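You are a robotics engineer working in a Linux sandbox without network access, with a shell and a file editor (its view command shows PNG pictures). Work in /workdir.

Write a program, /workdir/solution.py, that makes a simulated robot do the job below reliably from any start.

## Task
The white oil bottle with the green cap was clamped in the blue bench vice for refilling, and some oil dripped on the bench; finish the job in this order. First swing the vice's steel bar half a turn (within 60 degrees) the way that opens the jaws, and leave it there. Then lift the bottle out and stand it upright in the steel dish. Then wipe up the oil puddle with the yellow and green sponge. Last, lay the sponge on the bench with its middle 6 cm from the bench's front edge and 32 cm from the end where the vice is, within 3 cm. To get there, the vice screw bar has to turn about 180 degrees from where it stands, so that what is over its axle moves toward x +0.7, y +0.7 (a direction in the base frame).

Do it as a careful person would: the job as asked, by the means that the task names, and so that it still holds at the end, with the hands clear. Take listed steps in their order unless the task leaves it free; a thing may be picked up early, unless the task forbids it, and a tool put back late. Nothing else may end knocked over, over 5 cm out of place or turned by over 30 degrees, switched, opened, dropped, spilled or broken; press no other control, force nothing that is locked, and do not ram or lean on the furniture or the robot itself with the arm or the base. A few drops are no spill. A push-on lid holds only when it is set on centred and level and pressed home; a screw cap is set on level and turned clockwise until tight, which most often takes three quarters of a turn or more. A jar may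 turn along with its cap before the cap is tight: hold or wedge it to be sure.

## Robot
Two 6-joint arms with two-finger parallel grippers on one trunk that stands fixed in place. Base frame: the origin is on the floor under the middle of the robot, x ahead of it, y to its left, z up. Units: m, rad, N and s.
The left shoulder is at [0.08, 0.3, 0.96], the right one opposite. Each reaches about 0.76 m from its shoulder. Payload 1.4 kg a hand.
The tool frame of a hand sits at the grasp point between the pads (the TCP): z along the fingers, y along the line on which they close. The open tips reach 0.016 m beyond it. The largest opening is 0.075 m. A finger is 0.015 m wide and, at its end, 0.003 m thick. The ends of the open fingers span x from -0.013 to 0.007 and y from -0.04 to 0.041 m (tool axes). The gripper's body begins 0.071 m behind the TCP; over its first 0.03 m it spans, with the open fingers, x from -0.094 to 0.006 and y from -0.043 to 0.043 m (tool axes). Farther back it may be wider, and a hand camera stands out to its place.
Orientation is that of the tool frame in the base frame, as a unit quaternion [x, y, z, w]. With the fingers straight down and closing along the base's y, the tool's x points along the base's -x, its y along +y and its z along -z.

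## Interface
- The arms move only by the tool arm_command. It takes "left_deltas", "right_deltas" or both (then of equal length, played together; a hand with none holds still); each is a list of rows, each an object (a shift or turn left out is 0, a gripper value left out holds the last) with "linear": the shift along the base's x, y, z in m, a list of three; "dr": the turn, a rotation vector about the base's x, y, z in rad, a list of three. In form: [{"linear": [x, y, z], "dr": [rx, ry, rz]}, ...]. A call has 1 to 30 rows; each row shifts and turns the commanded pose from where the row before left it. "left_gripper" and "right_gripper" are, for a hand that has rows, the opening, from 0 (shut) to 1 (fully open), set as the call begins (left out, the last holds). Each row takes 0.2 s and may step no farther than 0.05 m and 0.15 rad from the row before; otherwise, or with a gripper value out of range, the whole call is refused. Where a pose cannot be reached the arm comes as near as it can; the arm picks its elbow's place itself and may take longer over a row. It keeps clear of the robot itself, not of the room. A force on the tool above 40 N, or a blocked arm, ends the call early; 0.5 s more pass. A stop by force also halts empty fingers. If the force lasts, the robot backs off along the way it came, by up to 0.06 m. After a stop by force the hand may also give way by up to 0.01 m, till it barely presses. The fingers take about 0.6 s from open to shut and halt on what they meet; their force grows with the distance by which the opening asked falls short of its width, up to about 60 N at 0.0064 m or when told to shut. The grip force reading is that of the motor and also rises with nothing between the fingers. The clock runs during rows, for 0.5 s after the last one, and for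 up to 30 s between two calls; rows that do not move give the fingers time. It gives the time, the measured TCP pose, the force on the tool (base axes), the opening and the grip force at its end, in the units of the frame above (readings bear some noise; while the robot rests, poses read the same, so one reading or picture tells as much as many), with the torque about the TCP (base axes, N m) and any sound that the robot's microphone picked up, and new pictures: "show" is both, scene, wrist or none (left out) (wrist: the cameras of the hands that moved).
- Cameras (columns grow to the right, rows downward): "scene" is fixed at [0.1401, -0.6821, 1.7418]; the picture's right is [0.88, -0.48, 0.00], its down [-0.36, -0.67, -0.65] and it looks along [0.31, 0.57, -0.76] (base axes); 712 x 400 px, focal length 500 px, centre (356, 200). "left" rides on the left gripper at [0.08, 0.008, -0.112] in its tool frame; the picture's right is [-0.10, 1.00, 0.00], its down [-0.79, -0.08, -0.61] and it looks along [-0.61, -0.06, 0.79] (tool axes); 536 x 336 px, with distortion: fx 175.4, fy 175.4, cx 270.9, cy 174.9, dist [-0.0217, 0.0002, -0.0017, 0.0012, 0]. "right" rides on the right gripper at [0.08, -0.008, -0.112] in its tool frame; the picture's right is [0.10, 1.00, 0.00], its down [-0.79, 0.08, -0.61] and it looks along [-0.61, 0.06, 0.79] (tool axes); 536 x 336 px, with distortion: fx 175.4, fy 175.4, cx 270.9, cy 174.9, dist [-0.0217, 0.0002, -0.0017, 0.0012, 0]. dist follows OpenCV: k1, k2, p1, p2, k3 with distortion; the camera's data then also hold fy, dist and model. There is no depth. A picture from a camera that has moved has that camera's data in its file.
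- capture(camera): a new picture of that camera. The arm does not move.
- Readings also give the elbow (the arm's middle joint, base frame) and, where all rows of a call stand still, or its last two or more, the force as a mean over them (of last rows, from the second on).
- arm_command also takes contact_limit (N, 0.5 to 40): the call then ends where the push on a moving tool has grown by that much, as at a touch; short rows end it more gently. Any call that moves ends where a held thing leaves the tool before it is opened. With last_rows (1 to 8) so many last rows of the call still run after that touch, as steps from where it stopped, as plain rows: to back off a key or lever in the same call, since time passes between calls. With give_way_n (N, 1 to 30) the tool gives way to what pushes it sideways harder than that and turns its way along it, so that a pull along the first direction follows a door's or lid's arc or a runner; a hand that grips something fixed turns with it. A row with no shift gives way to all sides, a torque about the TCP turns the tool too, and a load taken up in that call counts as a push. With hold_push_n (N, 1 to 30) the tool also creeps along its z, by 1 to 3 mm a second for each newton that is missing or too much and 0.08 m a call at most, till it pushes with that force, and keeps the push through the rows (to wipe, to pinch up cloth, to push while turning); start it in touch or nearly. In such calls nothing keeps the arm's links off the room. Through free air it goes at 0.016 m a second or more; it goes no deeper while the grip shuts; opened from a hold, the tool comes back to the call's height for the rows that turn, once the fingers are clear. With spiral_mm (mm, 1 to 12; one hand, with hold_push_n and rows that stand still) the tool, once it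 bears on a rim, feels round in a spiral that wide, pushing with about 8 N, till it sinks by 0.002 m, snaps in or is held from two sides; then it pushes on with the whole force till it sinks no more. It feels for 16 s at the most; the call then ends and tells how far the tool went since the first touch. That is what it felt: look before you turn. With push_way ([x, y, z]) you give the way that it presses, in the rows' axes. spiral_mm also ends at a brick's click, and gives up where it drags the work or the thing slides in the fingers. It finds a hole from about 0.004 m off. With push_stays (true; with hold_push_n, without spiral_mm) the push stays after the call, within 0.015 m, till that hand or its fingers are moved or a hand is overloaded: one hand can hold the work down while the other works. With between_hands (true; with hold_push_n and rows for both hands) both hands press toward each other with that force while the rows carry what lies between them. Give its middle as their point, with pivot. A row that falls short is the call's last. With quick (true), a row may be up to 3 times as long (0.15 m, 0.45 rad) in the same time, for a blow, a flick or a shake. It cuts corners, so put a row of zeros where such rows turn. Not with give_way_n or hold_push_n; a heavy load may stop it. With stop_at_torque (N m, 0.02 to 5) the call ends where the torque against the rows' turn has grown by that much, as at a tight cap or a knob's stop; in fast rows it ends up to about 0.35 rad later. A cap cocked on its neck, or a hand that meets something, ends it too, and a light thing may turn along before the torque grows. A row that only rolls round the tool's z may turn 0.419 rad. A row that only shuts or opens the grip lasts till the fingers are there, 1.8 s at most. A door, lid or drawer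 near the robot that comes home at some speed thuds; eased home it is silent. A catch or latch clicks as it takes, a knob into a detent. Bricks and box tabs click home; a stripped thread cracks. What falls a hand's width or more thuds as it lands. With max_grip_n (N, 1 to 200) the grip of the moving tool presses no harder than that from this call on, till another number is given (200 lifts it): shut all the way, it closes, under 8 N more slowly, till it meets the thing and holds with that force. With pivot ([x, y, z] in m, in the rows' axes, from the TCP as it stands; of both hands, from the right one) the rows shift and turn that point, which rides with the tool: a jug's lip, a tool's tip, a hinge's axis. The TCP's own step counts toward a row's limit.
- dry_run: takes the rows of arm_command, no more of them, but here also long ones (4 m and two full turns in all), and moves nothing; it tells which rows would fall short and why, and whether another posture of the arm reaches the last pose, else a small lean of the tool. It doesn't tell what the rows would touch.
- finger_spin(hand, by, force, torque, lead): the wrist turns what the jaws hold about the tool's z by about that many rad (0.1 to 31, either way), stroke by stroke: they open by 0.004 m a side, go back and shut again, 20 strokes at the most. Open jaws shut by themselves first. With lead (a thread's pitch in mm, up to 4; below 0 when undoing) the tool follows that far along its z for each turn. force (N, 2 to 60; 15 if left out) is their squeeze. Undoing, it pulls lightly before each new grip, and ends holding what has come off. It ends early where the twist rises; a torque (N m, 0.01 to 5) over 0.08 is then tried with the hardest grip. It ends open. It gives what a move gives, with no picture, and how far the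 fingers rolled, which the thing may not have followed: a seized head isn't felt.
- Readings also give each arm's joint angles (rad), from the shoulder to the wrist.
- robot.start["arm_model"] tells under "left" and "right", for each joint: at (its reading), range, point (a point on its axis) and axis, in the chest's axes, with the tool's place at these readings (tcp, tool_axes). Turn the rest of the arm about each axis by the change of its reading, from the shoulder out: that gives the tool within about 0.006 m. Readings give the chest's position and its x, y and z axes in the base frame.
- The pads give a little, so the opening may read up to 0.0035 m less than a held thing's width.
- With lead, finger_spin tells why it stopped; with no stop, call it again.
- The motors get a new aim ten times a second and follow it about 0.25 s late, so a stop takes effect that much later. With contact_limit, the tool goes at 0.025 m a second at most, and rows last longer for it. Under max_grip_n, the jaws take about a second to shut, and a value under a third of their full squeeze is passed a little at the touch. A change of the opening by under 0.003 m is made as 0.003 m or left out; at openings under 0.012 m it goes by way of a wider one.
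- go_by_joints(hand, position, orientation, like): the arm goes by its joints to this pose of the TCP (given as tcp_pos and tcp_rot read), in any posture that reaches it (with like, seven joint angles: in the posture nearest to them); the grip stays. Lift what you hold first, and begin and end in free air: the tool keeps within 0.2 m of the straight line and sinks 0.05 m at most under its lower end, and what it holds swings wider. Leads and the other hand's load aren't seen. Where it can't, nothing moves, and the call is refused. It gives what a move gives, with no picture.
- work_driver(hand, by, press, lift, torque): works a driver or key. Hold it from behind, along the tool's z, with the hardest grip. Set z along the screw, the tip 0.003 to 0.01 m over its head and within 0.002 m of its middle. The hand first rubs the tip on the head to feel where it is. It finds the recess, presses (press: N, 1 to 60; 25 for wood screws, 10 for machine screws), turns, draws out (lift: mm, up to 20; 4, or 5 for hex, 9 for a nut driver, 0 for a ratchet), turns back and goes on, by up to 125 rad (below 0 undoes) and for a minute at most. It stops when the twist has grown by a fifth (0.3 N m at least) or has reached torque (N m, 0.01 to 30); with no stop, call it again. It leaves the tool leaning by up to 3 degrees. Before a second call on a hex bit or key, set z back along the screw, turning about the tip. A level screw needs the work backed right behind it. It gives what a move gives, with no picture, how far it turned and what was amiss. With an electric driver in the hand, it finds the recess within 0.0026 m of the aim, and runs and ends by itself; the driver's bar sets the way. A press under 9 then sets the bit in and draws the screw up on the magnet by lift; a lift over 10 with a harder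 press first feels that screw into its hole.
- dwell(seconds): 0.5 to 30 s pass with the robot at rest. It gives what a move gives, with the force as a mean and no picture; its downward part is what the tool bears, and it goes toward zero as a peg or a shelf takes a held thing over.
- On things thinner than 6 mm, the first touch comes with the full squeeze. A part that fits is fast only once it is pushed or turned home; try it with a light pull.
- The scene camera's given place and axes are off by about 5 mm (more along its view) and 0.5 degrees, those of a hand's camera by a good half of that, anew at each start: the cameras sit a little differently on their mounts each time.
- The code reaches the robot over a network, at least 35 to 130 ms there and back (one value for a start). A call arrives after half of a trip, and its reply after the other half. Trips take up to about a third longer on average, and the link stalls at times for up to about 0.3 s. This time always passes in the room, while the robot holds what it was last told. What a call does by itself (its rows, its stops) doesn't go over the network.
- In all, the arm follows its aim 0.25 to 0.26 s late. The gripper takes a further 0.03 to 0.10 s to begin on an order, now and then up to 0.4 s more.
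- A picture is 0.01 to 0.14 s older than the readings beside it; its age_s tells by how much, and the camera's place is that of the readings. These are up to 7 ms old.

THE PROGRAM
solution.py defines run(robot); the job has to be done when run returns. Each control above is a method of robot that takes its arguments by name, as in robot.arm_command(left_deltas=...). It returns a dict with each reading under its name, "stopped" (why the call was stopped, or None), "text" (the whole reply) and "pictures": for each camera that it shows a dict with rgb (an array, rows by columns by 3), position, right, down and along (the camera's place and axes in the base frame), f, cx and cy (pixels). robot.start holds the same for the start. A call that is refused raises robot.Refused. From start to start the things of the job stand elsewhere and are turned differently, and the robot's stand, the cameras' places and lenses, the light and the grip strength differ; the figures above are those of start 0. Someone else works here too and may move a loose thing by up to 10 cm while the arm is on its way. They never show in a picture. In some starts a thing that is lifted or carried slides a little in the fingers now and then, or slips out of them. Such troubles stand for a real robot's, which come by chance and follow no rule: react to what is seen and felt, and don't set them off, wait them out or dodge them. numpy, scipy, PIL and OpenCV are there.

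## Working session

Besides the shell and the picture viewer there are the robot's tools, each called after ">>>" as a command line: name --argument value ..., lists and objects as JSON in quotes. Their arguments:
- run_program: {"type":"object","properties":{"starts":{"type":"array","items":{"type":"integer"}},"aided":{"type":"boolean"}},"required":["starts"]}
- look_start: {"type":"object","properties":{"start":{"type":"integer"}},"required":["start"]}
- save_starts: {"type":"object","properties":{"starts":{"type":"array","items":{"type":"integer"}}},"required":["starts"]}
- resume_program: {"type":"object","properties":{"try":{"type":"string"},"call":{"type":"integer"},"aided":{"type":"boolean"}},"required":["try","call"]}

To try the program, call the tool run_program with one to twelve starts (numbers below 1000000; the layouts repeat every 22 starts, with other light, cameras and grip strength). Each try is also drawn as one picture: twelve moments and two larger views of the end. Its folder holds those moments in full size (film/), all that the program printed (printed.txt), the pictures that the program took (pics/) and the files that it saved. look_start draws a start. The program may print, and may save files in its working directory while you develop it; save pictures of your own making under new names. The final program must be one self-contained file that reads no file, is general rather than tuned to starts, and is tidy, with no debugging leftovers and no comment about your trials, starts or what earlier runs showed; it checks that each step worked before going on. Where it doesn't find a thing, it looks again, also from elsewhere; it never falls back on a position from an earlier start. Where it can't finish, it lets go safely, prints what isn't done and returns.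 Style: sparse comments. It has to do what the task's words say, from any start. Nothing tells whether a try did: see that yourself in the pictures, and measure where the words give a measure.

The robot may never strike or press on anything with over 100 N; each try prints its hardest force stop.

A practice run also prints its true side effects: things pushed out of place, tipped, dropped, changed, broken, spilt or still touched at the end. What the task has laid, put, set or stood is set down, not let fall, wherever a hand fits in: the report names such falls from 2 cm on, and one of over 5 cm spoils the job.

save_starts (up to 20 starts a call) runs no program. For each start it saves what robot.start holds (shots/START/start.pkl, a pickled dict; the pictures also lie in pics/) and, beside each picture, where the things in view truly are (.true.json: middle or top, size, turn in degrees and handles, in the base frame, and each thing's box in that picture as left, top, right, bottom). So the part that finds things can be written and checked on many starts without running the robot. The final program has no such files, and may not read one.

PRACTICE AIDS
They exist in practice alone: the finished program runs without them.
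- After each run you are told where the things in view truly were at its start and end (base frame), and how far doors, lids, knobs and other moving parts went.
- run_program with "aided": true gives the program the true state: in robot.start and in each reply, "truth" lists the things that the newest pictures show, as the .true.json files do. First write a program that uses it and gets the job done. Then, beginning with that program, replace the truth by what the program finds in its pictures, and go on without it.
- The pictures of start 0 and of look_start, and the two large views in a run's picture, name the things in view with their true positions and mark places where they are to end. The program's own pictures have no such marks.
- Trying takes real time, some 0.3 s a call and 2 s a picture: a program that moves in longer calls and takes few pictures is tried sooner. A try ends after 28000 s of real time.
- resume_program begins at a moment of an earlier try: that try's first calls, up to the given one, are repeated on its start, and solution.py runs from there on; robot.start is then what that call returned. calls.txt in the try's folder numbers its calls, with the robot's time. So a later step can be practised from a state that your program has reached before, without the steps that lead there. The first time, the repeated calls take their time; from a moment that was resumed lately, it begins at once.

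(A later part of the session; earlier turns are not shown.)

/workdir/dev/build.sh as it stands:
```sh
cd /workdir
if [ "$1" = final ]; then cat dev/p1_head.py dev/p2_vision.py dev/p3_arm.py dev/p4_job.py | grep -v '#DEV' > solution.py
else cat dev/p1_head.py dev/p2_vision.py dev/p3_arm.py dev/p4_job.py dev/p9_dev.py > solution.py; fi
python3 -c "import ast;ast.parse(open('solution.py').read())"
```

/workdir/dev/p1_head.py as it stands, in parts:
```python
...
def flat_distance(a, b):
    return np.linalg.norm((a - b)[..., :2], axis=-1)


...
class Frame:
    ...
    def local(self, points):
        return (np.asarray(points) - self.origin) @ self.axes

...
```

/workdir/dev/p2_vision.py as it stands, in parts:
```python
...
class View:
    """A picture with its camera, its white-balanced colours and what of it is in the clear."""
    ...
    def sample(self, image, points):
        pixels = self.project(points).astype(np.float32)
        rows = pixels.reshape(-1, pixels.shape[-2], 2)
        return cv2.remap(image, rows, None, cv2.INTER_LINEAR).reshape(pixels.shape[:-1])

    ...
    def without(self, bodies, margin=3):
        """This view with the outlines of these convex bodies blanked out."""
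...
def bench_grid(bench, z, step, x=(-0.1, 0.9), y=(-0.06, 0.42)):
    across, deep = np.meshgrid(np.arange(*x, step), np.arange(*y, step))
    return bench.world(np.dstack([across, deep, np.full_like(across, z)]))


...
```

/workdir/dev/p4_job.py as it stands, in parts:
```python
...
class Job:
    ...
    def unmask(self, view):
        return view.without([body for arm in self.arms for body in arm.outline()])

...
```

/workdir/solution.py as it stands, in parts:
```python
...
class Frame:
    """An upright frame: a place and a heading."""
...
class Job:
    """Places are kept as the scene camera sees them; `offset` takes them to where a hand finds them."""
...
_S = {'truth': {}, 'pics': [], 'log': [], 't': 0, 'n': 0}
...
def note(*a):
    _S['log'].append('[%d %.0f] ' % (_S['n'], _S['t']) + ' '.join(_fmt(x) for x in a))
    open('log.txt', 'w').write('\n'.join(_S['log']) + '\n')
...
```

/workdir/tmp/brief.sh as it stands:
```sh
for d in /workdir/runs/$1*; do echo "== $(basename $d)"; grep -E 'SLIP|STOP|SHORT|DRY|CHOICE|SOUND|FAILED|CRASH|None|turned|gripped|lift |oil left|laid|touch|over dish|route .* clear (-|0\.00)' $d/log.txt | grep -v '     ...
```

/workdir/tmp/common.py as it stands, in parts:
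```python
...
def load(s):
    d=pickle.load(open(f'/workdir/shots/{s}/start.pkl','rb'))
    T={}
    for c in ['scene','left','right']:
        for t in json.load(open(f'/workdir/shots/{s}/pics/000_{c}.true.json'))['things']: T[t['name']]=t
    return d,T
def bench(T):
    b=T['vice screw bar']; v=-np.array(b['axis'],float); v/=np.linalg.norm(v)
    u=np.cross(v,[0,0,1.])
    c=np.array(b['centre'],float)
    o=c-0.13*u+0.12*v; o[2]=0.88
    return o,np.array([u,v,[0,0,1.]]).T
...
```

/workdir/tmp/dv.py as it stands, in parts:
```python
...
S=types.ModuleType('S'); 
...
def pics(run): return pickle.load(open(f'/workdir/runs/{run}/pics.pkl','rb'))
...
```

View /workdir/tmp/v.png

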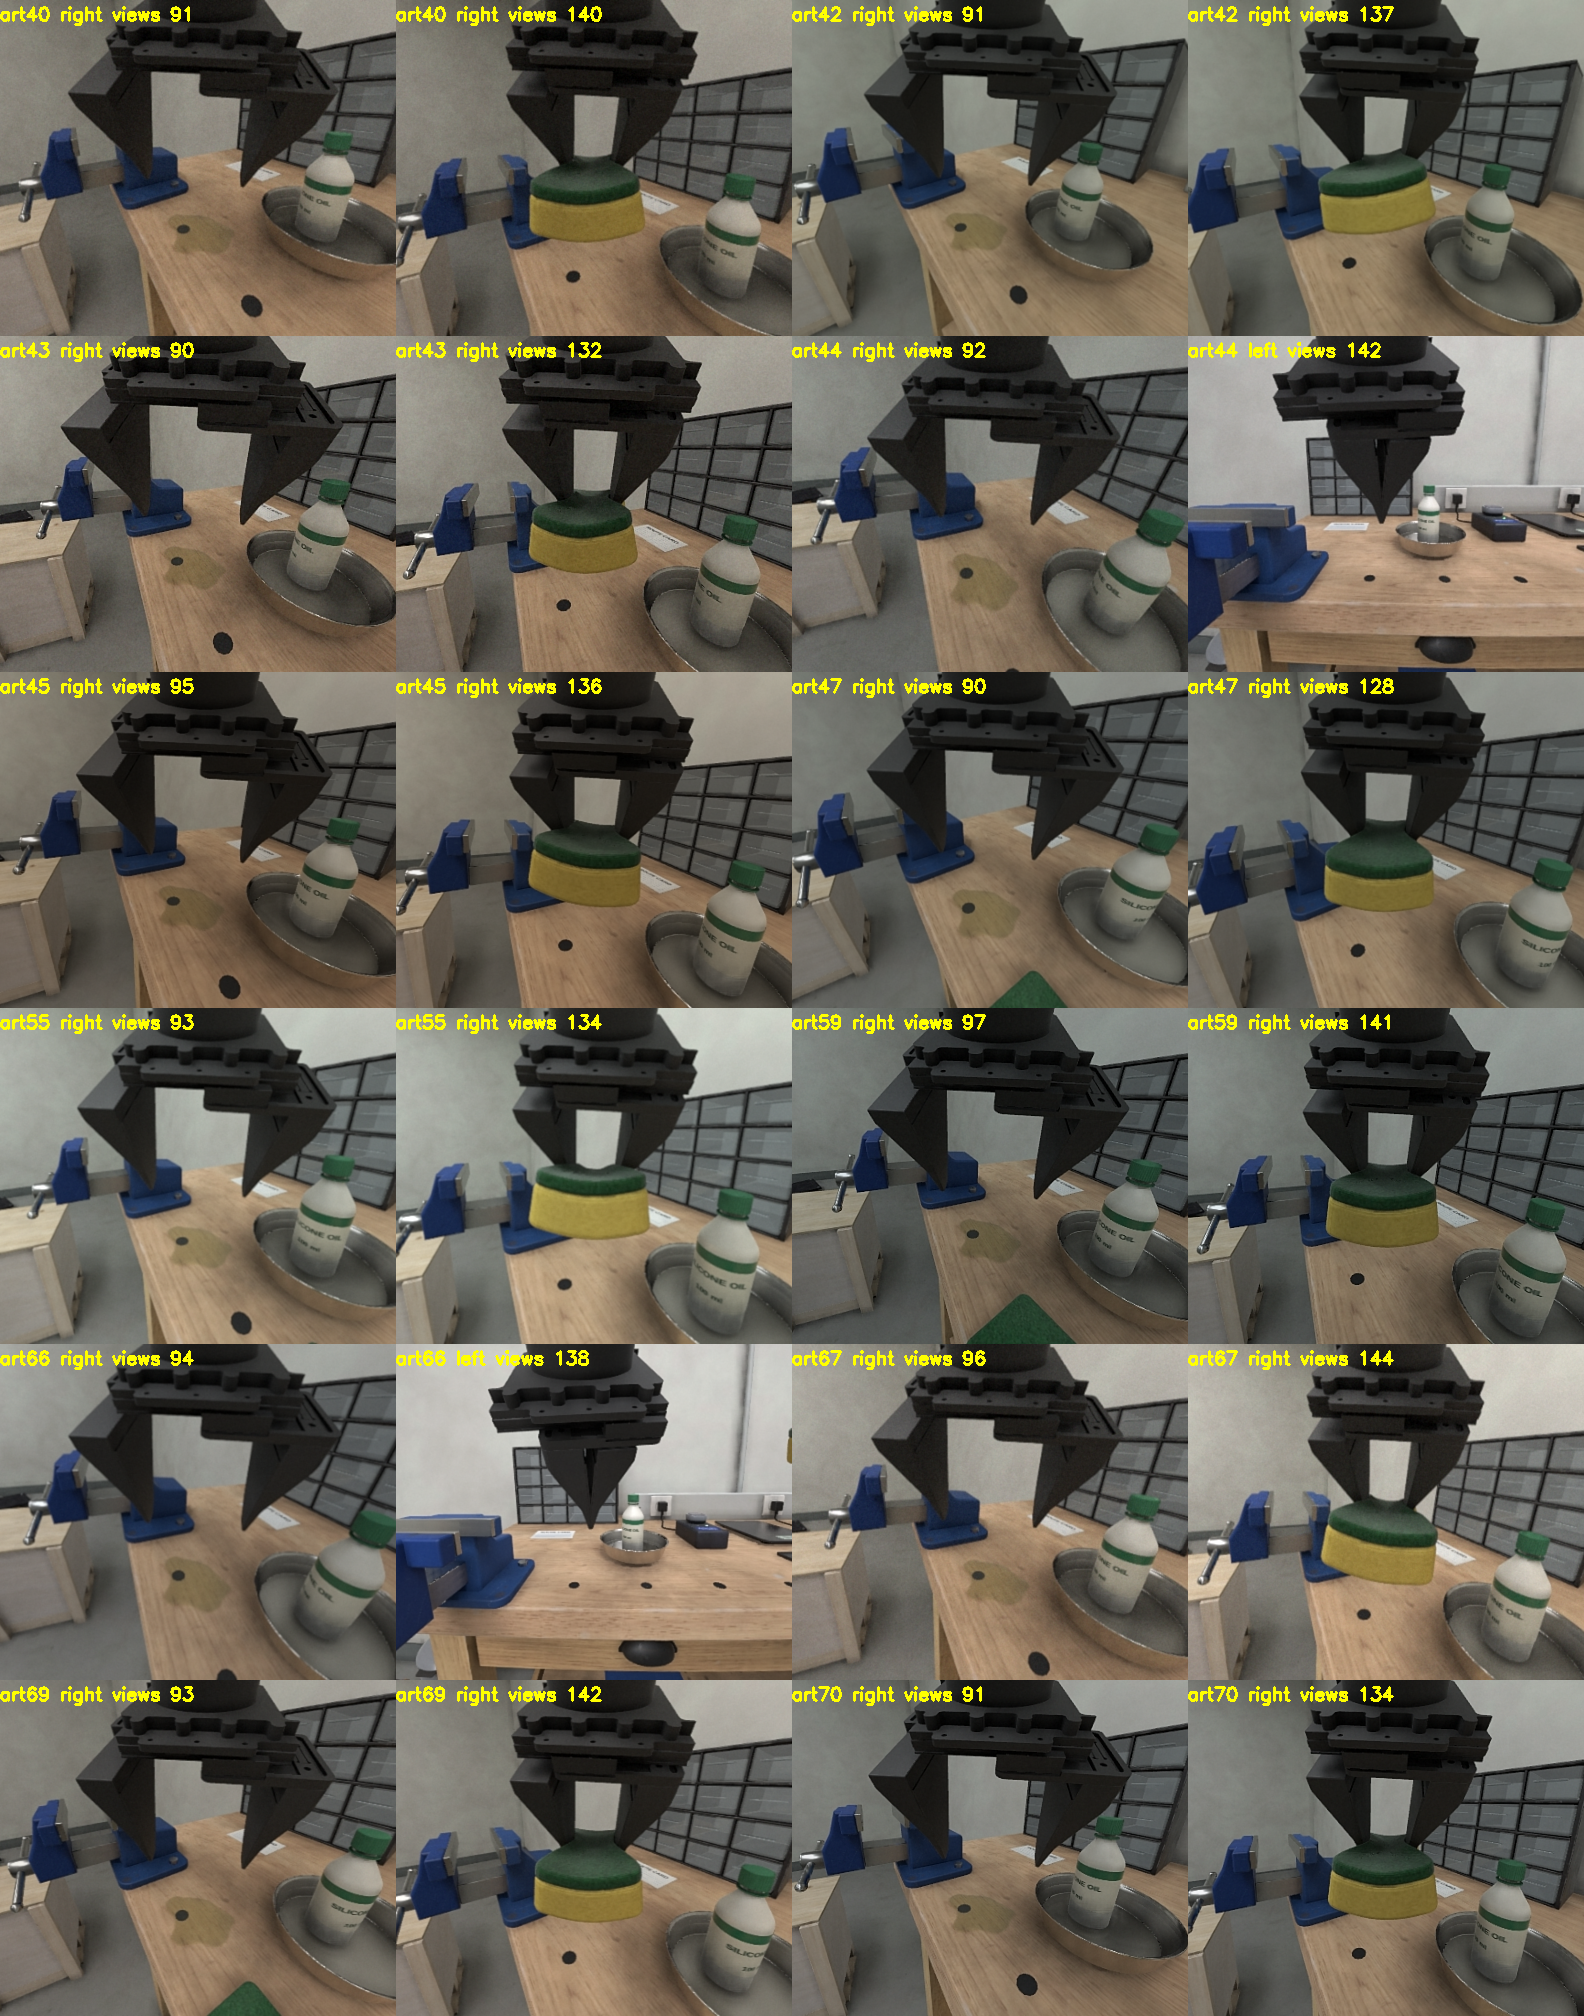

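```bash
cd /workdir; grep -l SLIPPED runs/0*/log.txt | tr '\n' ' '; echo; grep -B5 -A2 SLIPPED runs/014_start53/log.txt | cut -c1-170; grep -c SLIPPED runs/015_start53/log.txt; grep "lift \[" runs/015_start53/log.txt | cut -c1-150
cat > dev/x_stale.py <<'EOF'


# practice only: pretend that the dish and the sponge were moved after the look
def _pick(job, options):
    return np.array(options[int(job.robot.start['pictures']['scene']['rgb'].sum()) % len(options)], float)
_ld, _ls = Job.locate_dish, Job.locate_sponge
def _ld2(self):
    _ld(self)
    if not _S.get('stale dish'):
        _S['stale dish'] = True
        d = _pick(self, [(-0.09, 0, 0), (0.06, -0.06, 0), (-0.045, 0.02, 0), (0.07, 0, 0), (0, -0.07, 0)])
        self.dish = self.dish + self.bench.axes @ d; note('STALE dish', d)
def _ls2(self, near):
    _ls(self, near)
    if not _S.get('stale sponge'):
        _S['stale sponge'] = True
        d = _pick(self, [(-0.05, 0, 0), (0.03, 0.02, 0), (0.09, 0, 0), (-0.03, -0.01, 0), (0.05, 0.03, 0), (-0.02, 0, 0), (0.04, 0, 0)])
        self.sponge = Frame(self.sponge.origin + self.bench.axes @ d, self.sponge.yaw + 4 * d[0]); note('STALE sponge', d)
Job.locate_dish, Job.locate_sponge = _ld2, _ls2
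EOF
sh dev/build.sh; cat dev/x_stale.py >> solution.py
```

```text
runs/013_start15/log.txt runs/014_start53/log.txt runs/017_start0/log.txt runs/017_start1/log.txt runs/017_start19/log.txt runs/017_start2/log.txt runs/017_start3/log.txt runs/017_start4/log.txt runs/017_start8/log.txt runs/021_start0/log.txt runs/021_start1/log.txt runs/021_start2/log.txt runs/021_start3/log.txt runs/021_start5/log.txt runs/021_start7/log.txt 
[55 82] gripped 0.022 30.900 [ 0.8  0.3 -2.4]
[56 83]       . right [0.658 0.019 1.07 ] lead [-2.7 -1.3 16. ] gap 0.0216 gf 31.100 F [-3.4, -1.9, -4.5]
[56 83] lift [-1.3 -3.5 -1.1] lead [-2.7 -1.3 16. ] 0.958 0.022 [0.652 0.012 1.004]
[57 86] NEWKEYS {'stopped in row 8 (right hand)': 'the held thing left the tool; the commanded pose is now the measured one'}
[57 86] STOPPED stopped in row 8 (right hand): the held thing left the tool; the commanded pose is now the measured one
[57 86] SLIPPED [0.642 0.008 1.121] 0.000
[58 87]       . right [0.643 0.008 1.114] lead [-1.2  0.4  1.4] gap 0.0000 gf 10.700 F [9.3, 4.9, 4.0]
[59 89]       . right [0.642 0.009 1.114] lead [-0.5 -0.7  2.2] gap 0.0749 gf 0.100 F [0.3, 0.0, -1.0]
--
[74 114]       . right [ 0.61  -0.028  1.141] lead [-2.6 -1.8 16.9] gap 0.0220 gf 31.200 F [4.0, 1.6, -0.1]
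[74 114] lift [-38.9 -36.7  70.6] lead [-2.6 -1.8 16.9] 0.990 0.022 [ 0.606 -0.031  1.073]
[75 116] SOUND heard thud
[75 116] NEWKEYS {'stopped in row 5 (right hand)': 'the held thing left the tool; the commanded pose is now the measured one', 'heard': 'thud'}
[75 116] STOPPED stopped in row 5 (right hand): the held thing left the tool; the commanded pose is now the measured one
[75 116] SLIPPED [ 0.596 -0.044  1.168] 0.000
[76 117]       . right [ 0.595 -0.042  1.161] lead [ 0.1 -1.4  1.4] gap 0.0000 gf 40.600 F [3.7, 2.0, 2.9]
[77 119]       . right [ 0.596 -0.042  1.161] lead [ 0.  -1.4  1.6] gap 0.0745 gf 0.000 F [-0.8, -0.1, -1.4]
0
[54 84] lift [-0.4 -1.   6.1] lead [1.5 3.2 9.9] 1.141 0.022 [0.654 0.013 1.011]
[55 86] lift [ 1.8  0.3 44.8] lead [-0.4  2.9 11.1] 1.019 0.022 [0.658 0.016 1.05 ]
[56 88] lift [ 0.1  0.4 71.4] lead [-0.5  2.5  8.7] 0.902 0.022 [0.657 0.016 1.076]
[57 89] lift [-2.7 -1.8 70.1] lead [-4.4 -2.2 30.6] 0.880 0.022 [0.652 0.014 1.074]
[58 90] lift [-6.8 -4.9 91.5] lead [-4.1 -3.7 31.1] 0.855 0.022 [0.648 0.014 1.095]
```

>>> run_program --starts '[0,2,3,8,11,19]' --aided true

```text
start 0: the program ran to its end; ended at 238 s after 175 calls; force stops 0; side effects: none; picture: runs/023_start0/film.png
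truly, at the start (base frame, m): vice screw bar middle [0.587, 0.078, 0.926], turned to 2880.0 degrees (shut 0.0, open 200.0); silicone oil bottle middle [0.658, 0.014, 1.004], turned -135.0 degrees; steel parts dish middle [0.587, -0.332, 0.901], turned -135.0 degrees; sponge middle [0.433, -0.385, 0.896]; ink pad middle [0.265, -0.548, 0.888], turned -135.0 degrees; battery charger middle [0.509, -0.537, 0.904], turned -135.0 degrees; spare battery pack middle [0.523, -0.552, 0.927], turned -135.0 degrees; left side bench drawer middle [0.623, -0.379, 0.741], slid to 0.0 (shut 0.0, open 0.385); vice jaw middle [0.64, 0.025, 0.95], slid to 0.048 (shut 0.0, open 0.08); lid middle [0.658, 0.014, 1.061], turned -135.0 degrees
truly, at the end (base frame, m): vice screw bar middle [0.585, 0.08, 0.926], turned to 3049.7 degrees (shut 0.0, open 200.0); silicone oil bottle middle [0.583, -0.333, 0.955], turned 179.0 degrees; steel parts dish middle [0.586, -0.333, 0.901], turned -133.0 degrees; sponge middle [0.578, -0.183, 0.896]; side bench top top [0.366, -0.748, 0.88], turned -135.0 degrees; rubber stamp middle [0.156, -0.636, 0.919], turned -135.0 degrees; ink pad middle [0.265, -0.548, 0.888], turned -135.0 degrees; parts scale tare button middle [0.289, -0.721, 0.899], slid to -0.0 (shut 0.0, open 0.002); parts scale middle [0.389, -0.742, 0.889], turned -135.0 degrees; motor test switch middle [0.092, -0.87, 0.951], turned to 0.0 degrees (shut 0.0, open 60.0); spare battery pack middle [0.523, -0.552, 0.927], turned -135.0 degrees; battery charger middle [0.509, -0.537, 0.904], turned -135.0 degrees; motor test stand cord middle [0.265, -0.921, 0.889]
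truly, parts that move: vice screw bar turns from 0 (shut) to 200 (open) degrees: 2880 at the start, 2880 to 3049.7 on the way, 3049.7 at the end; left side bench drawer slides from 0 (shut) to 385 (open) mm: 0 at the start, 0 to 0 on the way, 0 at the end; vice jaw slides from 0 (shut) to 80 (open) mm: 48 at the start, 48 to 50.8 on the way, 50.8 at the end; second right small parts cabinet drawer slides from 0 (shut) to 125 (open) mm: 0 at the start, 0 to 0 on the way, 0 at the end; second third small parts cabinet drawer slides from 0 (shut) to 125 (open) mm: 0 at the start, 0 to 0 on the way, 0 at the end; top right small parts cabinet drawer slides from 0 (shut) to 125 (open) mm: 0 at the start, 0 to 0 on the way, 0 at the end; top third small parts cabinet drawer slides from 0 (shut) to 125 (open) mm: 0 at the start, 0 to 0 on the way, 0 at the end; third right small parts cabinet drawer slides from 0 (shut) to 125 (open) mm: 0 at the start, 0 to 0 on the way, 0 at the end

start 2: the program ran to its end; ended at 129 s after 108 calls; force stops 0; side effects: sponge was laid on the spill, not wiped over it; picture: runs/023_start2/film.png
truly, at the start (base frame, m): vice screw bar middle [0.36, 0.17, 0.926], turned to 2880.0 degrees (shut 0.0, open 200.0); silicone oil bottle middle [0.455, 0.175, 1.004], turned -90.0 degrees; steel parts dish middle [0.67, -0.122, 0.901], turned -177.0 degrees; sponge middle [0.546, -0.263, 0.896]; vice jaw middle [0.435, 0.17, 0.95], slid to 0.048 (shut 0.0, open 0.08); lid middle [0.455, 0.175, 1.061], turned -90.0 degrees; ink pad middle [0.575, -0.5, 0.888], turned -90.0 degrees; battery charger middle [0.74, -0.32, 0.904], turned -90.0 degrees; spare battery pack middle [0.76, -0.32, 0.927], turned -90.0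 degrees; rubber stamp middle [0.56, -0.64, 0.919], turned -90.0 degrees; left side bench drawer middle [0.708, -0.127, 0.741], slid to 0.0 (shut 0.0, open 0.385); parts scale tare button middle [0.714, -0.605, 0.899], slid to -0.0 (shut 0.0, open 0.002); route card middle [0.8, 0.1, 0.881], turned -90.0 degrees
truly, at the end (base frame, m): vice screw bar middle [0.357, 0.17, 0.926], turned to 3059.8 degrees (shut 0.0, open 200.0); silicone oil bottle middle [0.669, -0.118, 0.955], turned -144.0 degrees; steel parts dish middle [0.67, -0.122, 0.901], turned -177.0 degrees; sponge middle [0.546, -0.263, 0.896]; side bench top top [0.788, -0.57, 0.88], turned -90.0 degrees; vice jaw middle [0.432, 0.17, 0.95], slid to 0.051 (shut 0.0, open 0.08); ink pad middle [0.575, -0.5, 0.888], turned -90.0 degrees; rubber stamp middle [0.56, -0.64, 0.919], turned -90.0 degrees; lid middle [0.669, -0.118, 1.012], turned -144.0 degrees
truly, parts that move: vice screw bar turns from 0 (shut) to 200 (open) degrees: 2880 at the start, 2880 to 3059.8 on the way, 3059.8 at the end; vice jaw slides from 0 (shut) to 80 (open) mm: 48 at the start, 48 to 51 on the way, 51 at the end; left side bench drawer slides from 0 (shut) to 385 (open) mm: 0 at the start, 0 to 0 on the way, 0 at the end; parts scale tare button slides from 0 (shut) to 2 (open) mm: -0 at the start, -0 to -0 on the way, -0 at the end; top right small parts cabinet drawer slides from 0 (shut) to 125 (open) mm: 0 at the start, 0 to 0 on the way, 0 at the end; second right small parts cabinet drawer slides from 0 (shut) to 125 (open) mm: 0 at the start, 0 to 0 on the way, 0 at the end; top third small parts cabinet drawer slides from 0 (shut) to 125 (open) mm: 0 at the start, 0 to 0 on the way, 0 at the end; second third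 small parts cabinet drawer slides from 0 (shut) to 125 (open) mm: 0 at the start, 0 to 0 on the way, 0 at the end
Stopped: no arm reaches both the sponge and where it is needed. Not done: wiping up the oil, laying the sponge down.

start 3: the program ran to its end; ended at 214 s after 168 calls; force stops 0; side effects: none; picture: runs/023_start3/film.png
truly, at the start (base frame, m): vice screw bar middle [0.551, 0.043, 0.926], turned to 2880.0 degrees (shut 0.0, open 200.0); silicone oil bottle middle [0.621, -0.029, 1.004], turned -32.0 degrees; steel parts dish middle [0.554, -0.387, 0.901], turned -57.0 degrees; sponge middle [0.424, -0.292, 0.896]; side bench top top [0.331, -0.783, 0.88], turned -135.0 degrees; ink pad middle [0.23, -0.583, 0.888], turned -135.0 degrees; battery charger middle [0.474, -0.573, 0.904], turned -135.0 degrees; left side bench drawer middle [0.587, -0.414, 0.741], slid to 0.0 (shut 0.0, open 0.385); spare battery pack middle [0.488, -0.587, 0.927], turned -135.0 degrees; vice jaw middle [0.604, -0.01, 0.95], slid to 0.048 (shut 0.0, open 0.08); rubber stamp middle [0.12, -0.672, 0.919], turned -135.0 degrees; lid middle [0.621, -0.029, 1.061], turned -32.0 degrees
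truly, at the end (base frame, m): vice screw bar middle [0.549, 0.045, 0.926], turned to 3055.3 degrees (shut 0.0, open 200.0); silicone oil bottle middle [0.559, -0.39, 0.955], turned -70.0 degrees; steel parts dish middle [0.554, -0.387, 0.901], turned -57.0 degrees; sponge middle [0.544, -0.219, 0.896]; side bench top top [0.331, -0.783, 0.88], turned -135.0 degrees; lid middle [0.559, -0.39, 1.012], turned -70.0 degrees; ink pad middle [0.23, -0.583, 0.888], turned -135.0 degrees; battery charger middle [0.474, -0.573, 0.904], turned -135.0 degrees; spare battery pack middle [0.488, -0.587, 0.927], turned -135.0 degrees; rubber stamp middle [0.12, -0.672, 0.919], turned -135.0 degrees; parts scale tare button middle [0.254, -0.756, 0.899], slid to -0.0 (shut 0.0, open 0.002); left side bench drawer middle [0.587, -0.414, 0.741], slid to 0.0 (shut 0.0, open 0.385)
truly, parts that move: vice screw bar turns from 0 (shut) to 200 (open) degrees: 2880 at the start, 2880 to 3055.3 on the way, 3055.3 at the end; left side bench drawer slides from 0 (shut) to 385 (open) mm: 0 at the start, 0 to 0 on the way, 0 at the end; vice jaw slides from 0 (shut) to 80 (open) mm: 48 at the start, 48 to 50.9 on the way, 50.9 at the end; parts scale tare button slides from 0 (shut) to 2 (open) mm: -0 at the start, -0 to -0 on the way, -0 at the end; top right small parts cabinet drawer slides from 0 (shut) to 125 (open) mm: 0 at the start, 0 to 0 on the way, 0 at the end; second right small parts cabinet drawer slides from 0 (shut) to 125 (open) mm: 0 at the start, 0 to 0 on the way, 0 at the end; third right small parts cabinet drawer slides from 0 (shut) to 125 (open) mm: 0 at the start, 0 to 0 on the way, 0 at the end; second third small parts cabinet drawer slides from 0 (shut) to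 125 (open) mm: 0 at the start, 0 to 0 on the way, 0 at the end

start 8: the program ran to its end; ended at 205 s after 157 calls; force stops 0; side effects: none; picture: runs/023_start8/film.png
truly, at the start (base frame, m): vice screw bar middle [0.587, 0.078, 0.926], turned to 2880.0 degrees (shut 0.0, open 200.0); silicone oil bottle middle [0.658, 0.014, 1.004], turned -135.0 degrees; steel parts dish middle [0.598, -0.344, 0.901], turned -139.0 degrees; sponge middle [0.481, -0.269, 0.896]; side bench top top [0.366, -0.748, 0.88], turned -135.0 degrees; ink pad middle [0.265, -0.548, 0.888], turned -135.0 degrees; battery charger middle [0.509, -0.537, 0.904], turned -135.0 degrees; spare battery pack middle [0.523, -0.552, 0.927], turned -135.0 degrees; left side bench drawer middle [0.623, -0.379, 0.741], slid to 0.0 (shut 0.0, open 0.385); vice jaw middle [0.64, 0.025, 0.95], slid to 0.048 (shut 0.0, open 0.08); rubber stamp middle [0.156, -0.636, 0.919], turned -135.0 degrees; lid middle [0.658, 0.014, 1.061], turned -135.0 degrees
truly, at the end (base frame, m): vice screw bar middle [0.585, 0.08, 0.926], turned to 3053.5 degrees (shut 0.0, open 200.0); silicone oil bottle middle [0.605, -0.341, 0.955], turned -168.0 degrees; steel parts dish middle [0.598, -0.344, 0.901], turned -139.0 degrees; sponge middle [0.587, -0.183, 0.896]; side bench top top [0.366, -0.748, 0.88], turned -135.0 degrees; ink pad middle [0.265, -0.548, 0.888], turned -135.0 degrees; lid middle [0.605, -0.341, 1.012], turned -168.0 degrees; battery charger middle [0.509, -0.537, 0.904], turned -135.0 degrees; spare battery pack middle [0.523, -0.552, 0.927], turned -135.0 degrees; rubber stamp middle [0.156, -0.636, 0.919], turned -135.0 degrees; parts scale tare button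 middle [0.289, -0.721, 0.899], slid to -0.0 (shut 0.0, open 0.002); parts scale middle [0.389, -0.742, 0.889], turned -135.0 degrees
truly, parts that move: vice screw bar turns from 0 (shut) to 200 (open) degrees: 2880 at the start, 2880 to 3053.5 on the way, 3053.5 at the end; left side bench drawer slides from 0 (shut) to 385 (open) mm: 0 at the start, 0 to 0 on the way, 0 at the end; vice jaw slides from 0 (shut) to 80 (open) mm: 48 at the start, 48 to 50.9 on the way, 50.9 at the end; top right small parts cabinet drawer slides from 0 (shut) to 125 (open) mm: 0 at the start, 0 to 0 on the way, 0 at the end; second right small parts cabinet drawer slides from 0 (shut) to 125 (open) mm: 0 at the start, 0 to 0 on the way, 0 at the end; top third small parts cabinet drawer slides from 0 (shut) to 125 (open) mm: 0 at the start, 0 to 0 on the way, 0 at the end; third right small parts cabinet drawer slides from 0 (shut) to 125 (open) mm: 0 at the start, 0 to 0 on the way, 0 at the end; second third small parts cabinet drawer slides from 0 (shut) to 125 (open) mm: 0 at the start, 0 to 0 on the way, 0 at the end

start 11: the program ran to its end; ended at 238 s after 169 calls; force stops 0; side effects: none; picture: runs/023_start11/film.png
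truly, at the start (base frame, m): vice screw bar middle [0.657, 0.078, 0.926], turned to 2880.0 degrees (shut 0.0, open 200.0); silicone oil bottle middle [0.729, 0.014, 1.004], turned -135.0 degrees; steel parts dish middle [0.658, -0.332, 0.901], turned -135.0 degrees; sponge middle [0.503, -0.309, 0.896]; side bench top top [0.437, -0.748, 0.88], turned -135.0 degrees; ink pad middle [0.336, -0.548, 0.888], turned -135.0 degrees; rubber stamp middle [0.226, -0.636, 0.919], turned -135.0 degrees; battery charger middle [0.58, -0.537, 0.904], turned -135.0 degrees; spare battery pack middle [0.594, -0.552, 0.927], turned -135.0 degrees; left side bench drawer middle [0.693, -0.379, 0.741], slid to 0.0 (shut 0.0, open 0.385); vice jaw middle [0.71, 0.025, 0.95], slid to 0.048 (shut 0.0, open 0.08); parts scale tare button middle [0.36, -0.721, 0.899], slid to -0.0 (shut 0.0, open 0.002)
truly, at the end (base frame, m): vice screw bar middle [0.655, 0.08, 0.926], turned to 3050.6 degrees (shut 0.0, open 200.0); silicone oil bottle middle [0.657, -0.333, 0.955], turned -133.0 degrees; steel parts dish middle [0.658, -0.332, 0.901], turned -135.0 degrees; sponge middle [0.648, -0.181, 0.896]; side bench top top [0.437, -0.748, 0.88], turned -135.0 degrees; ink pad middle [0.336, -0.548, 0.888], turned -135.0 degrees; rubber stamp middle [0.226, -0.636, 0.919], turned -135.0 degrees; lid middle [0.657, -0.333, 1.012], turned -133.0 degrees; battery charger middle [0.58, -0.537, 0.904], turned -135.0 degrees; spare battery pack middle [0.594, -0.552, 0.927], turned -135.0 degrees; parts scale tare button middle [0.36, -0.721, 0.899], slid to -0.0 (shut 0.0, open 0.002); parts scale middle [0.46, -0.742, 0.889], turned -135.0 degrees
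truly, parts that move: vice screw bar turns from 0 (shut) to 200 (open) degrees: 2880 at the start, 2880 to 3050.6 on the way, 3050.6 at the end; left side bench drawer slides from 0 (shut) to 385 (open) mm: 0 at the start, 0 to 0 on the way, 0 at the end; vice jaw slides from 0 (shut) to 80 (open) mm: 48 at the start, 48 to 50.8 on the way, 50.8 at the end; parts scale tare button slides from 0 (shut) to 2 (open) mm: -0 at the start, -0 to -0 on the way, -0 at the end; second right small parts cabinet drawer slides from 0 (shut) to 125 (open) mm: 0 at the start, 0 to 0 on the way, 0 at the end; second third small parts cabinet drawer slides from 0 (shut) to 125 (open) mm: 0 at the start, 0 to 0 on the way, 0 at the end; top right small parts cabinet drawer slides from 0 (shut) to 125 (open) mm: 0 at the start, 0 to 0 on the way, 0 at the end; top third small parts cabinet drawer slides from 0 (shut) to 125 (open) mm: 0 at the start, 0 to 0 on the way, 0 at the end

start 19: the program ran to its end; ended at 258 s after 167 calls; force stops 0; side effects: none; picture: runs/023_start19/film.png
truly, at the start (base frame, m): vice screw bar middle [0.31, 0.52, 0.926], turned to 2880.0 degrees (shut 0.0, open 200.0); silicone oil bottle middle [0.405, 0.525, 1.004], turned -90.0 degrees; steel parts dish middle [0.608, 0.223, 0.901], turned 83.0 degrees; sponge middle [0.462, 0.2, 0.896]; side bench top top [0.738, -0.22, 0.88], turned -90.0 degrees; rubber stamp middle [0.51, -0.29, 0.919], turned -90.0 degrees; ink pad middle [0.525, -0.15, 0.888], turned -90.0 degrees; vice jaw middle [0.385, 0.52, 0.95], slid to 0.048 (shut 0.0, open 0.08); lid middle [0.405, 0.525, 1.061], turned -90.0 degrees; motor test switch middle [0.63, -0.5, 0.951], turned to 0.0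 degrees (shut 0.0, open 60.0); right side bench drawer middle [0.658, -0.422, 0.741], slid to 0.0 (shut 0.0, open 0.385); parts scale middle [0.75, -0.2, 0.889], turned -90.0 degrees; motor test stand cord middle [0.789, -0.414, 0.889]; battery charger middle [0.69, 0.03, 0.904], turned -90.0 degrees
truly, at the end (base frame, m): vice screw bar middle [0.307, 0.52, 0.926], turned to 3052.9 degrees (shut 0.0, open 200.0); silicone oil bottle middle [0.603, 0.222, 0.955], turned -113.0 degrees; steel parts dish middle [0.608, 0.223, 0.901], turned 83.0 degrees; sponge middle [0.49, 0.329, 0.896]; side bench top top [0.738, -0.22, 0.88], turned -90.0 degrees; rubber stamp middle [0.51, -0.29, 0.919], turned -90.0 degrees; ink pad middle [0.525, -0.15, 0.888], turned -90.0 degrees; motor test switch middle [0.63, -0.5, 0.951], turned to 0.0 degrees (shut 0.0, open 60.0); parts scale tare button middle [0.664, -0.255, 0.899], slid to -0.0 (shut 0.0, open 0.002)
truly, parts that move: vice screw bar turns from 0 (shut) to 200 (open) degrees: 2880 at the start, 2880 to 3052.9 on the way, 3052.9 at the end; vice jaw slides from 0 (shut) to 80 (open) mm: 48 at the start, 48 to 50.9 on the way, 50.9 at the end; motor test switch turns from 0 (shut) to 60 (open) degrees: 0 at the start, 0 to 0 on the way, 0 at the end; right side bench drawer slides from 0 (shut) to 385 (open) mm: 0 at the start, 0 to 0 on the way, 0 at the end; top right small parts cabinet drawer slides from 0 (shut) to 125 (open) mm: 0 at the start, 0 to 0 on the way, 0 at the end; second right small parts cabinet drawer slides from 0 (shut) to 125 (open) mm: 0 at the start, 0 to 0 on the way, 0 at the end; left side bench drawer slides from 0 (shut) to 385 (open) mm: 0 at the start, 0 to 0 on the way, 0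 at the end; third right small parts cabinet drawer slides from 0 (shut) to 125 (open) mm: 0 at the start, 0 to 0 on the way, 0 at the end
```

```bash
cd /workdir; sh dev/build.sh; sh tmp/brief.sh 023 'STALE|SLIP|SHORT|STOPPED|FAILED|SOUND|CRASH|over dish|touch|sponge fit|sponge plan|gripped|\] sponge|\] dish' | cut -c1-150; grep -B8 -A3 SLIPPED runs/013_start15/log.txt | cut -c1-150
```

```text
== 023_start0
[64 81] gripped 0.022 34.100 [1.85 0.325 -0.147]
[71 94] over dish 0.022 33.500 [0.585 -0.338 0.88 ] [0.587 -0.332 0.901] [0.643 -0.27 1.016] 2
[75 97] over dish 0.022 33.500 [0.585 -0.338 0.88 ] [0.587 -0.332 0.901] [0.58 -0.33 1.015] 1
[83 106] touch -0.003 [-0.002 -0. -0.016]
[128 158] gripped 0.036 9.000
[167 227] touch [1.9 0.5 -2.8] [-0.008 -0.003 -0.018]
== 023_start11
[64 86] gripped 0.021 30.400 [0.469 -0.886 -1.221]
[71 99] over dish 0.021 30.900 [0.431 -0.711 0.88 ] [0.658 -0.332 0.901] [0.718 -0.264 1.012] 2
[76 110] over dish 0.021 30.800 [0.658 -0.339 0.88 ] [0.658 -0.332 0.901] [0.456 -0.663 1.015] 2
[81 118] over dish 0.021 30.700 [0.658 -0.339 0.88 ] [0.658 -0.332 0.901] [0.651 -0.337 1.019] 3
[89 127] touch -0.005 [-0.001 0. -0.016]
[133 180] gripped 0.032 9.700
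[163 229] touch [1.9 0.9 9.8] [-0.005 0.002 -0.016]
== 023_start19
[64 91] gripped 0.022 30.900 [1.3 2.3 2.7]
[72 105] over dish 0.022 30.700 [0.607 0.215 0.88 ] [0.608 0.223 0.901] [0.596 0.16 1.003] 2
[76 108] over dish 0.022 30.500 [0.608 0.218 0.88 ] [0.608 0.223 0.901] [0.595 0.221 0.997] 3
[86 118] touch 0.004 [-0.002 0.002 -0.015]
[120 170] gripped 0.034 8.700
[159 245] touch [2.3 0.2 -3.8] [-0.008 -0.003 -0.022]
== 023_start2
[70 83] gripped 0.022 30.700 [-0.3 1.084 0.8 ]
[78 97] over dish 0.022 31.400 [0.671 -0.125 0.88 ] [0.67 -0.122 0.901] [0.686 -0.07 0.992] 3
[82 100] over dish 0.022 31.100 [0.671 -0.125 0.88 ] [0.67 -0.122 0.901] [0.665 -0.117 0.999] 2
[93 111] touch -0.003 [-0.002 -0.001 -0.016]
[108 128] FAILED no arm reaches both the sponge and where it is needed
== 023_start3
[64 81] gripped 0.022 32.300 [0.526 -0.26 1.497]
[72 95] over dish 0.022 31.800 [0.554 -0.399 0.88 ] [0.554 -0.387 0.901] [0.467 -0.383 1.007] 2
[76 98] over dish 0.022 32.400 [0.554 -0.394 0.88 ] [0.554 -0.387 0.901] [0.551 -0.392 1.01 ] 2
[84 107] touch -0.001 [-0.002 0.002 -0.016]
[131 155] gripped 0.032 9.200
[162 207] touch [2.5 0.3 -1. ] [-0.01 0. -0.018]
== 023_start8
[64 80] gripped 0.022 30.700 [0.615 -0.137 -0.226]
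[72 95] over dish 0.022 30.700 [0.606 -0.332 0.88 ] [0.598 -0.344 0.901] [0.548 -0.39 1.013] 1
[76 97] over dish 0.022 31.500 [0.606 -0.332 0.88 ] [0.598 -0.344 0.901] [0.595 -0.343 1.012] 2
[84 106] touch -0.002 [-0.003 0.001 -0.015]
[118 142] gripped 0.033 9.700
[151 197] touch [1.6 0.4 5. ] [-0.007 -0.001 -0.016]
[53 73]       . right [0.671 0.041 1.084] lead [ 2.8 -0.8 -7.3] gap 0.0748 gf 0.000 F [-7.7, -2.5, 0.9]
[54 74]       . right [0.694 0.053 1.082] lead [ 2.2 -0.8 -7.5] gap 0.0748 gf 0.000 F [-15.5, -7.8, -3.4]
[55 77]       . right [0.695 0.053 1.081] lead [ 1.5 -1.  -7.1] gap 0.0216 gf 32.800 F [-2.1, -0.6, 0.4]
[55 77] gripped 0.022 32.800 [ 1.338  0.185 -0.154]
[56 79]       . right [0.685 0.043 1.082] lead [-1.5 -2.  14.6] gap 0.0216 gf 33.400 F [4.8, 3.9, -1.3]
[56 79] lift [ -8.5 -10.3   1.2] lead [-1.5 -2.  14.6] 0.930 0.022 [0.679 0.04  1.004]
[57 81] NEWKEYS {'stopped in row 6 (right hand)': 'the held thing left the tool; the commanded pose is now the measured one'}
[57 81] STOPPED stopped in row 6 (right hand): the held thing left the tool; the commanded pose is now the measured one
[57 81] SLIPPED [0.676 0.036 1.12 ] 0.000
[58 81]       . right [0.676 0.035 1.115] lead [-0.5  0.4  0.2] gap 0.0000 gf 34.500 F [3.7, 2.1, 2.1]
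[59 83]       . right [0.676 0.036 1.113] lead [-0.4  0.3  1.6] gap 0.0750 gf 0.100 F [-1.3, -0.8, -0.2]
[60 85]       . right [0.626 0.008 1.124] lead [-2.3 -2.3  9.4] gap 0.0750 gf 0.100 F [7.4, 5.2, 2.3]
```

```bash
cd /workdir; grep -h "STALE\|sponge fit\|sponge plan" runs/023_start*/log.txt | cut -c1-150; cat tmp/t16.py | head -40; cat tmp/dv.py; ls shots | head -50 | tr '\n' ' '
```

```text
[53 67] STALE dish [-0.09  0.    0.  ]
[98 125] STALE sponge [0.03 0.02 0.  ]
[98 125] sponge plan right 56.000 -8.468
[102 130] sponge fit [ 0.6 44.1 -2.6] [4.3 2.  8.9] 0.908 1.000 mount 2.500 err [ 2.3  4.2 -3.1]
[108 137] sponge plan right 56.000 -20.635
[112 142] sponge fit [-3.9  6.2 -0.1] [3.1 2.3 3.3] 0.910 1.000 mount 2.500 err [ 5.1  1.6 -0.6]
[118 147] sponge fit [-2.  -2.2 -1. ] [2.3 1.7 3.9] 0.912 1.000 mount 2.500 err [ 3.1 -0.5 -1.7]
[120 148] sponge fit [ 0.09  -0.668 -0.138] [2.1 1.9 3.7] 0.905 1.000 mount 2.500 err [ 3.2 -1.2 -1.8]
[52 69] STALE dish [-0.09  0.    0.  ]
[104 145] STALE sponge [0.04 0.   0.  ]
[104 145] sponge plan right 38.000 61.824
[108 150] sponge fit [ 24.9  37.2 -13.7] [2.4 2.2 5.2] 0.889 1.000 mount -0.500 err [ 3.7 11.8 -1.2]
[114 159] sponge plan right 38.000 48.851
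[118 164] sponge fit [  4.3  -0.6 -12.5] [-3.3  2.  -0.3] 0.901 1.000 mount -0.500 err [11.5  2.2  0. ]
[121 166] sponge fit [-1.9  7.4 -2.1] [-2.2  2.1 -2.1] 0.877 1.000 mount -0.500 err [ 9.6  9.6 -2. ]
[126 170] sponge fit [-0.027 -0.678  1.162] [-1.302  1.77  -1.765] 0.877 1.000 mount -0.500 err [ 9.5  8.9 -0.9]
[51 73] STALE dish [0.07 0.   0.  ]
[101 142] STALE sponge [-0.03 -0.01  0.  ]
[101 142] sponge plan left 56.000 -66.243
[106 155] sponge fit [  5.5 -34.8  -2.2] [-1.5  1.9 -3.6] 0.880 1.000 mount 1.500 err [-3.1 -2.4  4.1]
[110 158] sponge fit [ 3.6  0.8 -1.9] [-2.7  0.5 -3.7] 0.908 1.000 mount 1.500 err [ 0.5 -1.6  2.2]
[113 160] sponge fit [ 0.211  1.845 -0.066] [-3.   0.7 -4.1] 0.903 1.000 mount 1.500 err [0.7 0.3 2.1]
[59 67] STALE dish [-0.045  0.02   0.   ]
[108 128] STALE sponge [0.04 0.   0.  ]
[53 67] STALE dish [ 0.06 -0.06  0.  ]
[99 122] STALE sponge [-0.05  0.    0.  ]
[99 122] sponge plan right 56.000 27.550
[103 126] sponge fit [-35.9 -32.6   1.5] [-10.6   4.6  -9.6] 0.856 1.000 mount 0.500 err [ 4.2 -1.2  6.9]
[109 133] sponge plan right 56.000 43.753
[113 137] sponge fit [ 2.   2.  -1.8] [-3.9  1.  -3. ] 0.902 1.000 mount 0.500 err [ 6.5 -2.2  3.6]
[116 140] sponge fit [-2.7  3.  -1.3] [-2.5  0.2 -3.5] 0.903 1.000 mount 0.500 err [3.9 0.8 2.3]
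[122 144] sponge fit [-0.359 -1.56   0.815] [-1.8  0.2 -3.1] 0.905 1.000 mount 0.500 err [ 3.5 -0.8  3.1]
[51 63] STALE dish [0.07 0.   0.  ]
[99 122] STALE sponge [0.04 0.   0.  ]
[99 122] sponge plan right 56.000 52.225
[103 127] sponge fit [20.5 28.8  3.3] [-1.2  0.9  7. ] 0.896 1.000 mount -3.000 err [-1.6  3.1 -0.1]
[111 133] sponge fit [-0.4 -4.6 -0. ] [2.1 0.4 6.9] 0.914 1.000 mount -3.000 err [-2.  -1.5 -0.1]
from dv import *
def job_view(rec):
    cam,tag,p,st,T=rec
    J=st['job']; bench=S.Frame(*J['bench'])
    if cam=='scene': v=S.View(p)
    else:
        v,pos,axes=handview(rec); v=v.shifted(-J['offset'])
    return v,bench,J
if __name__=='__main__':
    P=pics('015_start52')
    ims=[]
    for i in (5,9,10,11,15):
        v,bench,J=job_view(P[i])
        print('--',i,P[i][1],J['dish'])
        for pixel in v.blobs('green',20)[:8]:
            for height in (S.CLAMPED_CAP[2],S.DISH_FLOOR+S.CAP_HEIGHT,S.CAP_HEIGHT):
                cap=v.on_plane(pixel,S.BENCH_Z+height)
                if cap is None: continue
                ch=S.CLAMPED_CAP[2] if S.in_jaws(bench,cap) else S.CAP_HEIGHT+(S.DISH_FLOOR if S.flat_distance(cap,J['dish'])<S.DISH_RADIUS else 0)
                if S.within_reach(cap) and np.isclose(ch,height):
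                    fr,ov=S.fit_upright(v,S.bottle_parts(cap,v.position),S.Frame(cap))
                    print(pixel,height,cap,fr.origin,round(ov,3)); break
        if i in (5,9):
            c=v.project([J['cap']])[0].astype(int)
            w=np.s_[c[1]-20:c[1]+45,c[0]-25:c[0]+25]
            a=cv2.resize(P[i][2]['rgb'][w][:,:,::-1],None,fx=8,fy=8,interpolation=cv2.INTER_NEAREST)
            g=cv2.resize((255*v.colours['green'][w]).astype(np.uint8),None,fx=8,fy=8,interpolation=cv2.INTER_NEAREST)
            ims+= [a,np.dstack([g]*3)]
    cv2.imwrite('v.png',np.hstack(ims))
import sys,pickle,numpy as np,cv2,types
sys.path.insert(0,'/workdir')
src=''.join(open('/workdir/dev/'+f).read() for f in ['p1_head.py','p2_vision.py','p3_arm.py','p4_job.py'])
S=types.ModuleType('S'); 
S.__dict__.update(note=lambda *a:None,trace=lambda *a:None,keep=lambda *a:None,truth=lambda *a:np.nan)
exec(compile(src,'S','exec'),S.__dict__)
np.set_printoptions(precision=3,suppress=True,linewidth=200)
def pics(run): return pickle.load(open(f'/workdir/runs/{run}/pics.pkl','rb'))
def handview(rec):
    cam,tag,p,st,T=rec
    pos,axes,gap,load=st['arms'][cam]
    v=S.View(p)
    fingers=[(S.FINGER+(0,gap/2,0))*(1,side,1) for side in (-1,1)]
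    return v.without([pos+q@axes.T for q in fingers+[S.PALM]]),pos,axes
def draw(rec,view,parts,app=lambda x:x,k=3,im=None,col=None):
    if im is None: im=cv2.resize(rec[2]['rgb'][:,:,::-1],None,fx=k,fy=k,interpolation=cv2.INTER_CUBIC)
    for pts,c in parts:
        px=(view.project(app(pts))+0.5)*k-0.5
        cv2.polylines(im,[cv2.convexHull(np.round(px).astype(np.int32))],True,col or {'blue':(255,255,0),'green':(0,255,0),'yellow':(0,255,255),None:(0,0,255)}[c],1)
    return im
0 1 10 11 12 13 14 15 16 17 18 19 2 20 21 22 23 24 25 26 27 28 29 3 30 31 32 33 34 35 36 37 38 39 4 5 6 7 8 9 
```

```bash
cd /workdir/tmp; cat > t20.py <<'EOF'
from dv import *
import glob,os
from t16 import job_view
class FakeRobot:
    def __init__(s,start): s.start=start
def job_for(run,rec):
    n=int(run.split('start')[1])%22
    st=pickle.load(open(f'/workdir/shots/{n}/start.pkl','rb'))
    J=S.Job(FakeRobot(st)); j=rec[3]['job']
    J.bench=S.Frame(*j['bench']); J.offset=j['offset']; J.dish=j['dish']; J.cap=j['cap']; J.front=j['front']; J.end=j['end']
    J.sponge=S.Frame(*j['sponge']) if j['sponge'] is not None else None
    for a in J.arms: a.position,a.axes,a.gap,a.load=rec[3]['arms'][a.name]
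    return J
def dish_scores(view,bench,step=0.003):
    import inspect
    grid = S.bench_grid(bench, S.DISH_RIM, step)
    ramp=S.ramp
    known = view.sample(view.clear, grid) * ramp(view.sample(view.light, grid), 3.0, 3.5)
    warmth = view.sample(view.red - view.blue, grid)
    steel = (ramp(-warmth, -0.26, -0.16) * ramp(warmth, -0.25, -0.1)* ramp(view.sample(view.red + view.blue, grid), -0.25, -0.15))
    wood = ramp(warmth, 0.16, 0.26)
    reach = int(0.095 / step)
    radius = np.hypot(*np.mgrid[-reach:reach + 1, -reach:reach + 1]) * step
    def share(image, inner, outer):
        ring = ((radius >= inner) & (radius < outer)).astype(np.float32)
        total = cv2.filter2D(known, -1, ring, borderType=cv2.BORDER_CONSTANT)
        hits = cv2.filter2D(image * known, -1, ring, borderType=cv2.BORDER_CONSTANT)
        return hits / np.maximum(total, 0.45 * ring.sum())
    R=S.DISH_RADIUS
    return grid,share(steel, 0, R),share(steel, 0.058, R),share(wood, R + 0.002, 0.092)
if __name__=='__main__':
    out={}
    for d in sorted(glob.glob('/workdir/runs/02[023]*')+glob.glob('/workdir/runs/01[68]*')):
        run=os.path.basename(d); P=pics(run)
        real=P[-1][3]['job']['dish']
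        for i,rec in enumerate(P):
            if rec[0]!='scene' or rec[3]['job']['bench'] is None: continue
            J=job_for(run,rec); v=J.unmask(S.View(rec[2]))
            if J.cap is not None: v=v.without([p+J.cap for p,_ in S.BOTTLE])
            g,a,b,c=dish_scores(v,J.bench); sc=a*b*c
            near=S.flat_distance(g,real)<0.08
            k=np.unravel_index((sc*near).argmax(),sc.shape); f=np.unravel_index((sc*~near).argmax(),sc.shape)
            out.setdefault(rec[1].split()[0],[]).append((sc[k],1000*S.flat_distance(g[k],real),sc[f],*J.bench.local(g[f])[:2],a[f],b[f],c[f]))
    for k,v in out.items():
        v=np.array(v); print(k,len(v),'real pct',np.percentile(v[:,0],[0,10,50,100]),'err',np.percentile(v[:,1],[50,90,100]),'false pct',np.percentile(v[:,2],[50,90,100]))
        print(v[np.argsort(-v[:,2])[:3]])
        if k=='stand_bottle': print(v[np.argsort(v[:,0])[:8],:3])
EOF
python3 t20.py
```

```text
survey 35 real pct [0.828 0.937 0.959 0.977] err [1.342 2.6   3.027] false pct [0.388 0.422 0.569]
[[ 0.828  0.931  0.569  0.698  0.324  0.963  0.905  0.653]
 [ 0.959  1.038  0.439  0.515 -0.06   0.944  0.843  0.551]
 [ 0.944  0.264  0.435  0.482  0.249  0.721  0.81   0.745]]
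views 325 real pct [0.151 0.916 0.956 0.984] err [0.    0.    9.487] false pct [0.391 0.415 0.623]
[[0.808 0.    0.623 0.695 0.33  0.972 0.924 0.694]
 [0.812 0.    0.603 0.695 0.33  0.97  0.918 0.677]
 [0.812 0.    0.597 0.695 0.33  0.97  0.921 0.668]]
stand_bottle 42 real pct [0.207 0.91  0.957 0.989] err [0.    3.    9.487] false pct [0.398 0.514 0.57 ]
[[0.964 0.    0.57  0.47  0.249 0.876 0.931 0.699]
 [0.918 0.    0.562 0.665 0.246 0.965 0.901 0.647]
 [0.985 3.    0.542 0.113 0.264 0.886 0.768 0.797]]
[[0.207 9.487 0.366]
 [0.634 0.    0.39 ]
 [0.87  0.    0.207]
 [0.895 4.243 0.178]
 [0.91  4.243 0.388]
 [0.91  0.    0.473]
 [0.913 3.    0.514]
 [0.918 0.    0.562]]
```

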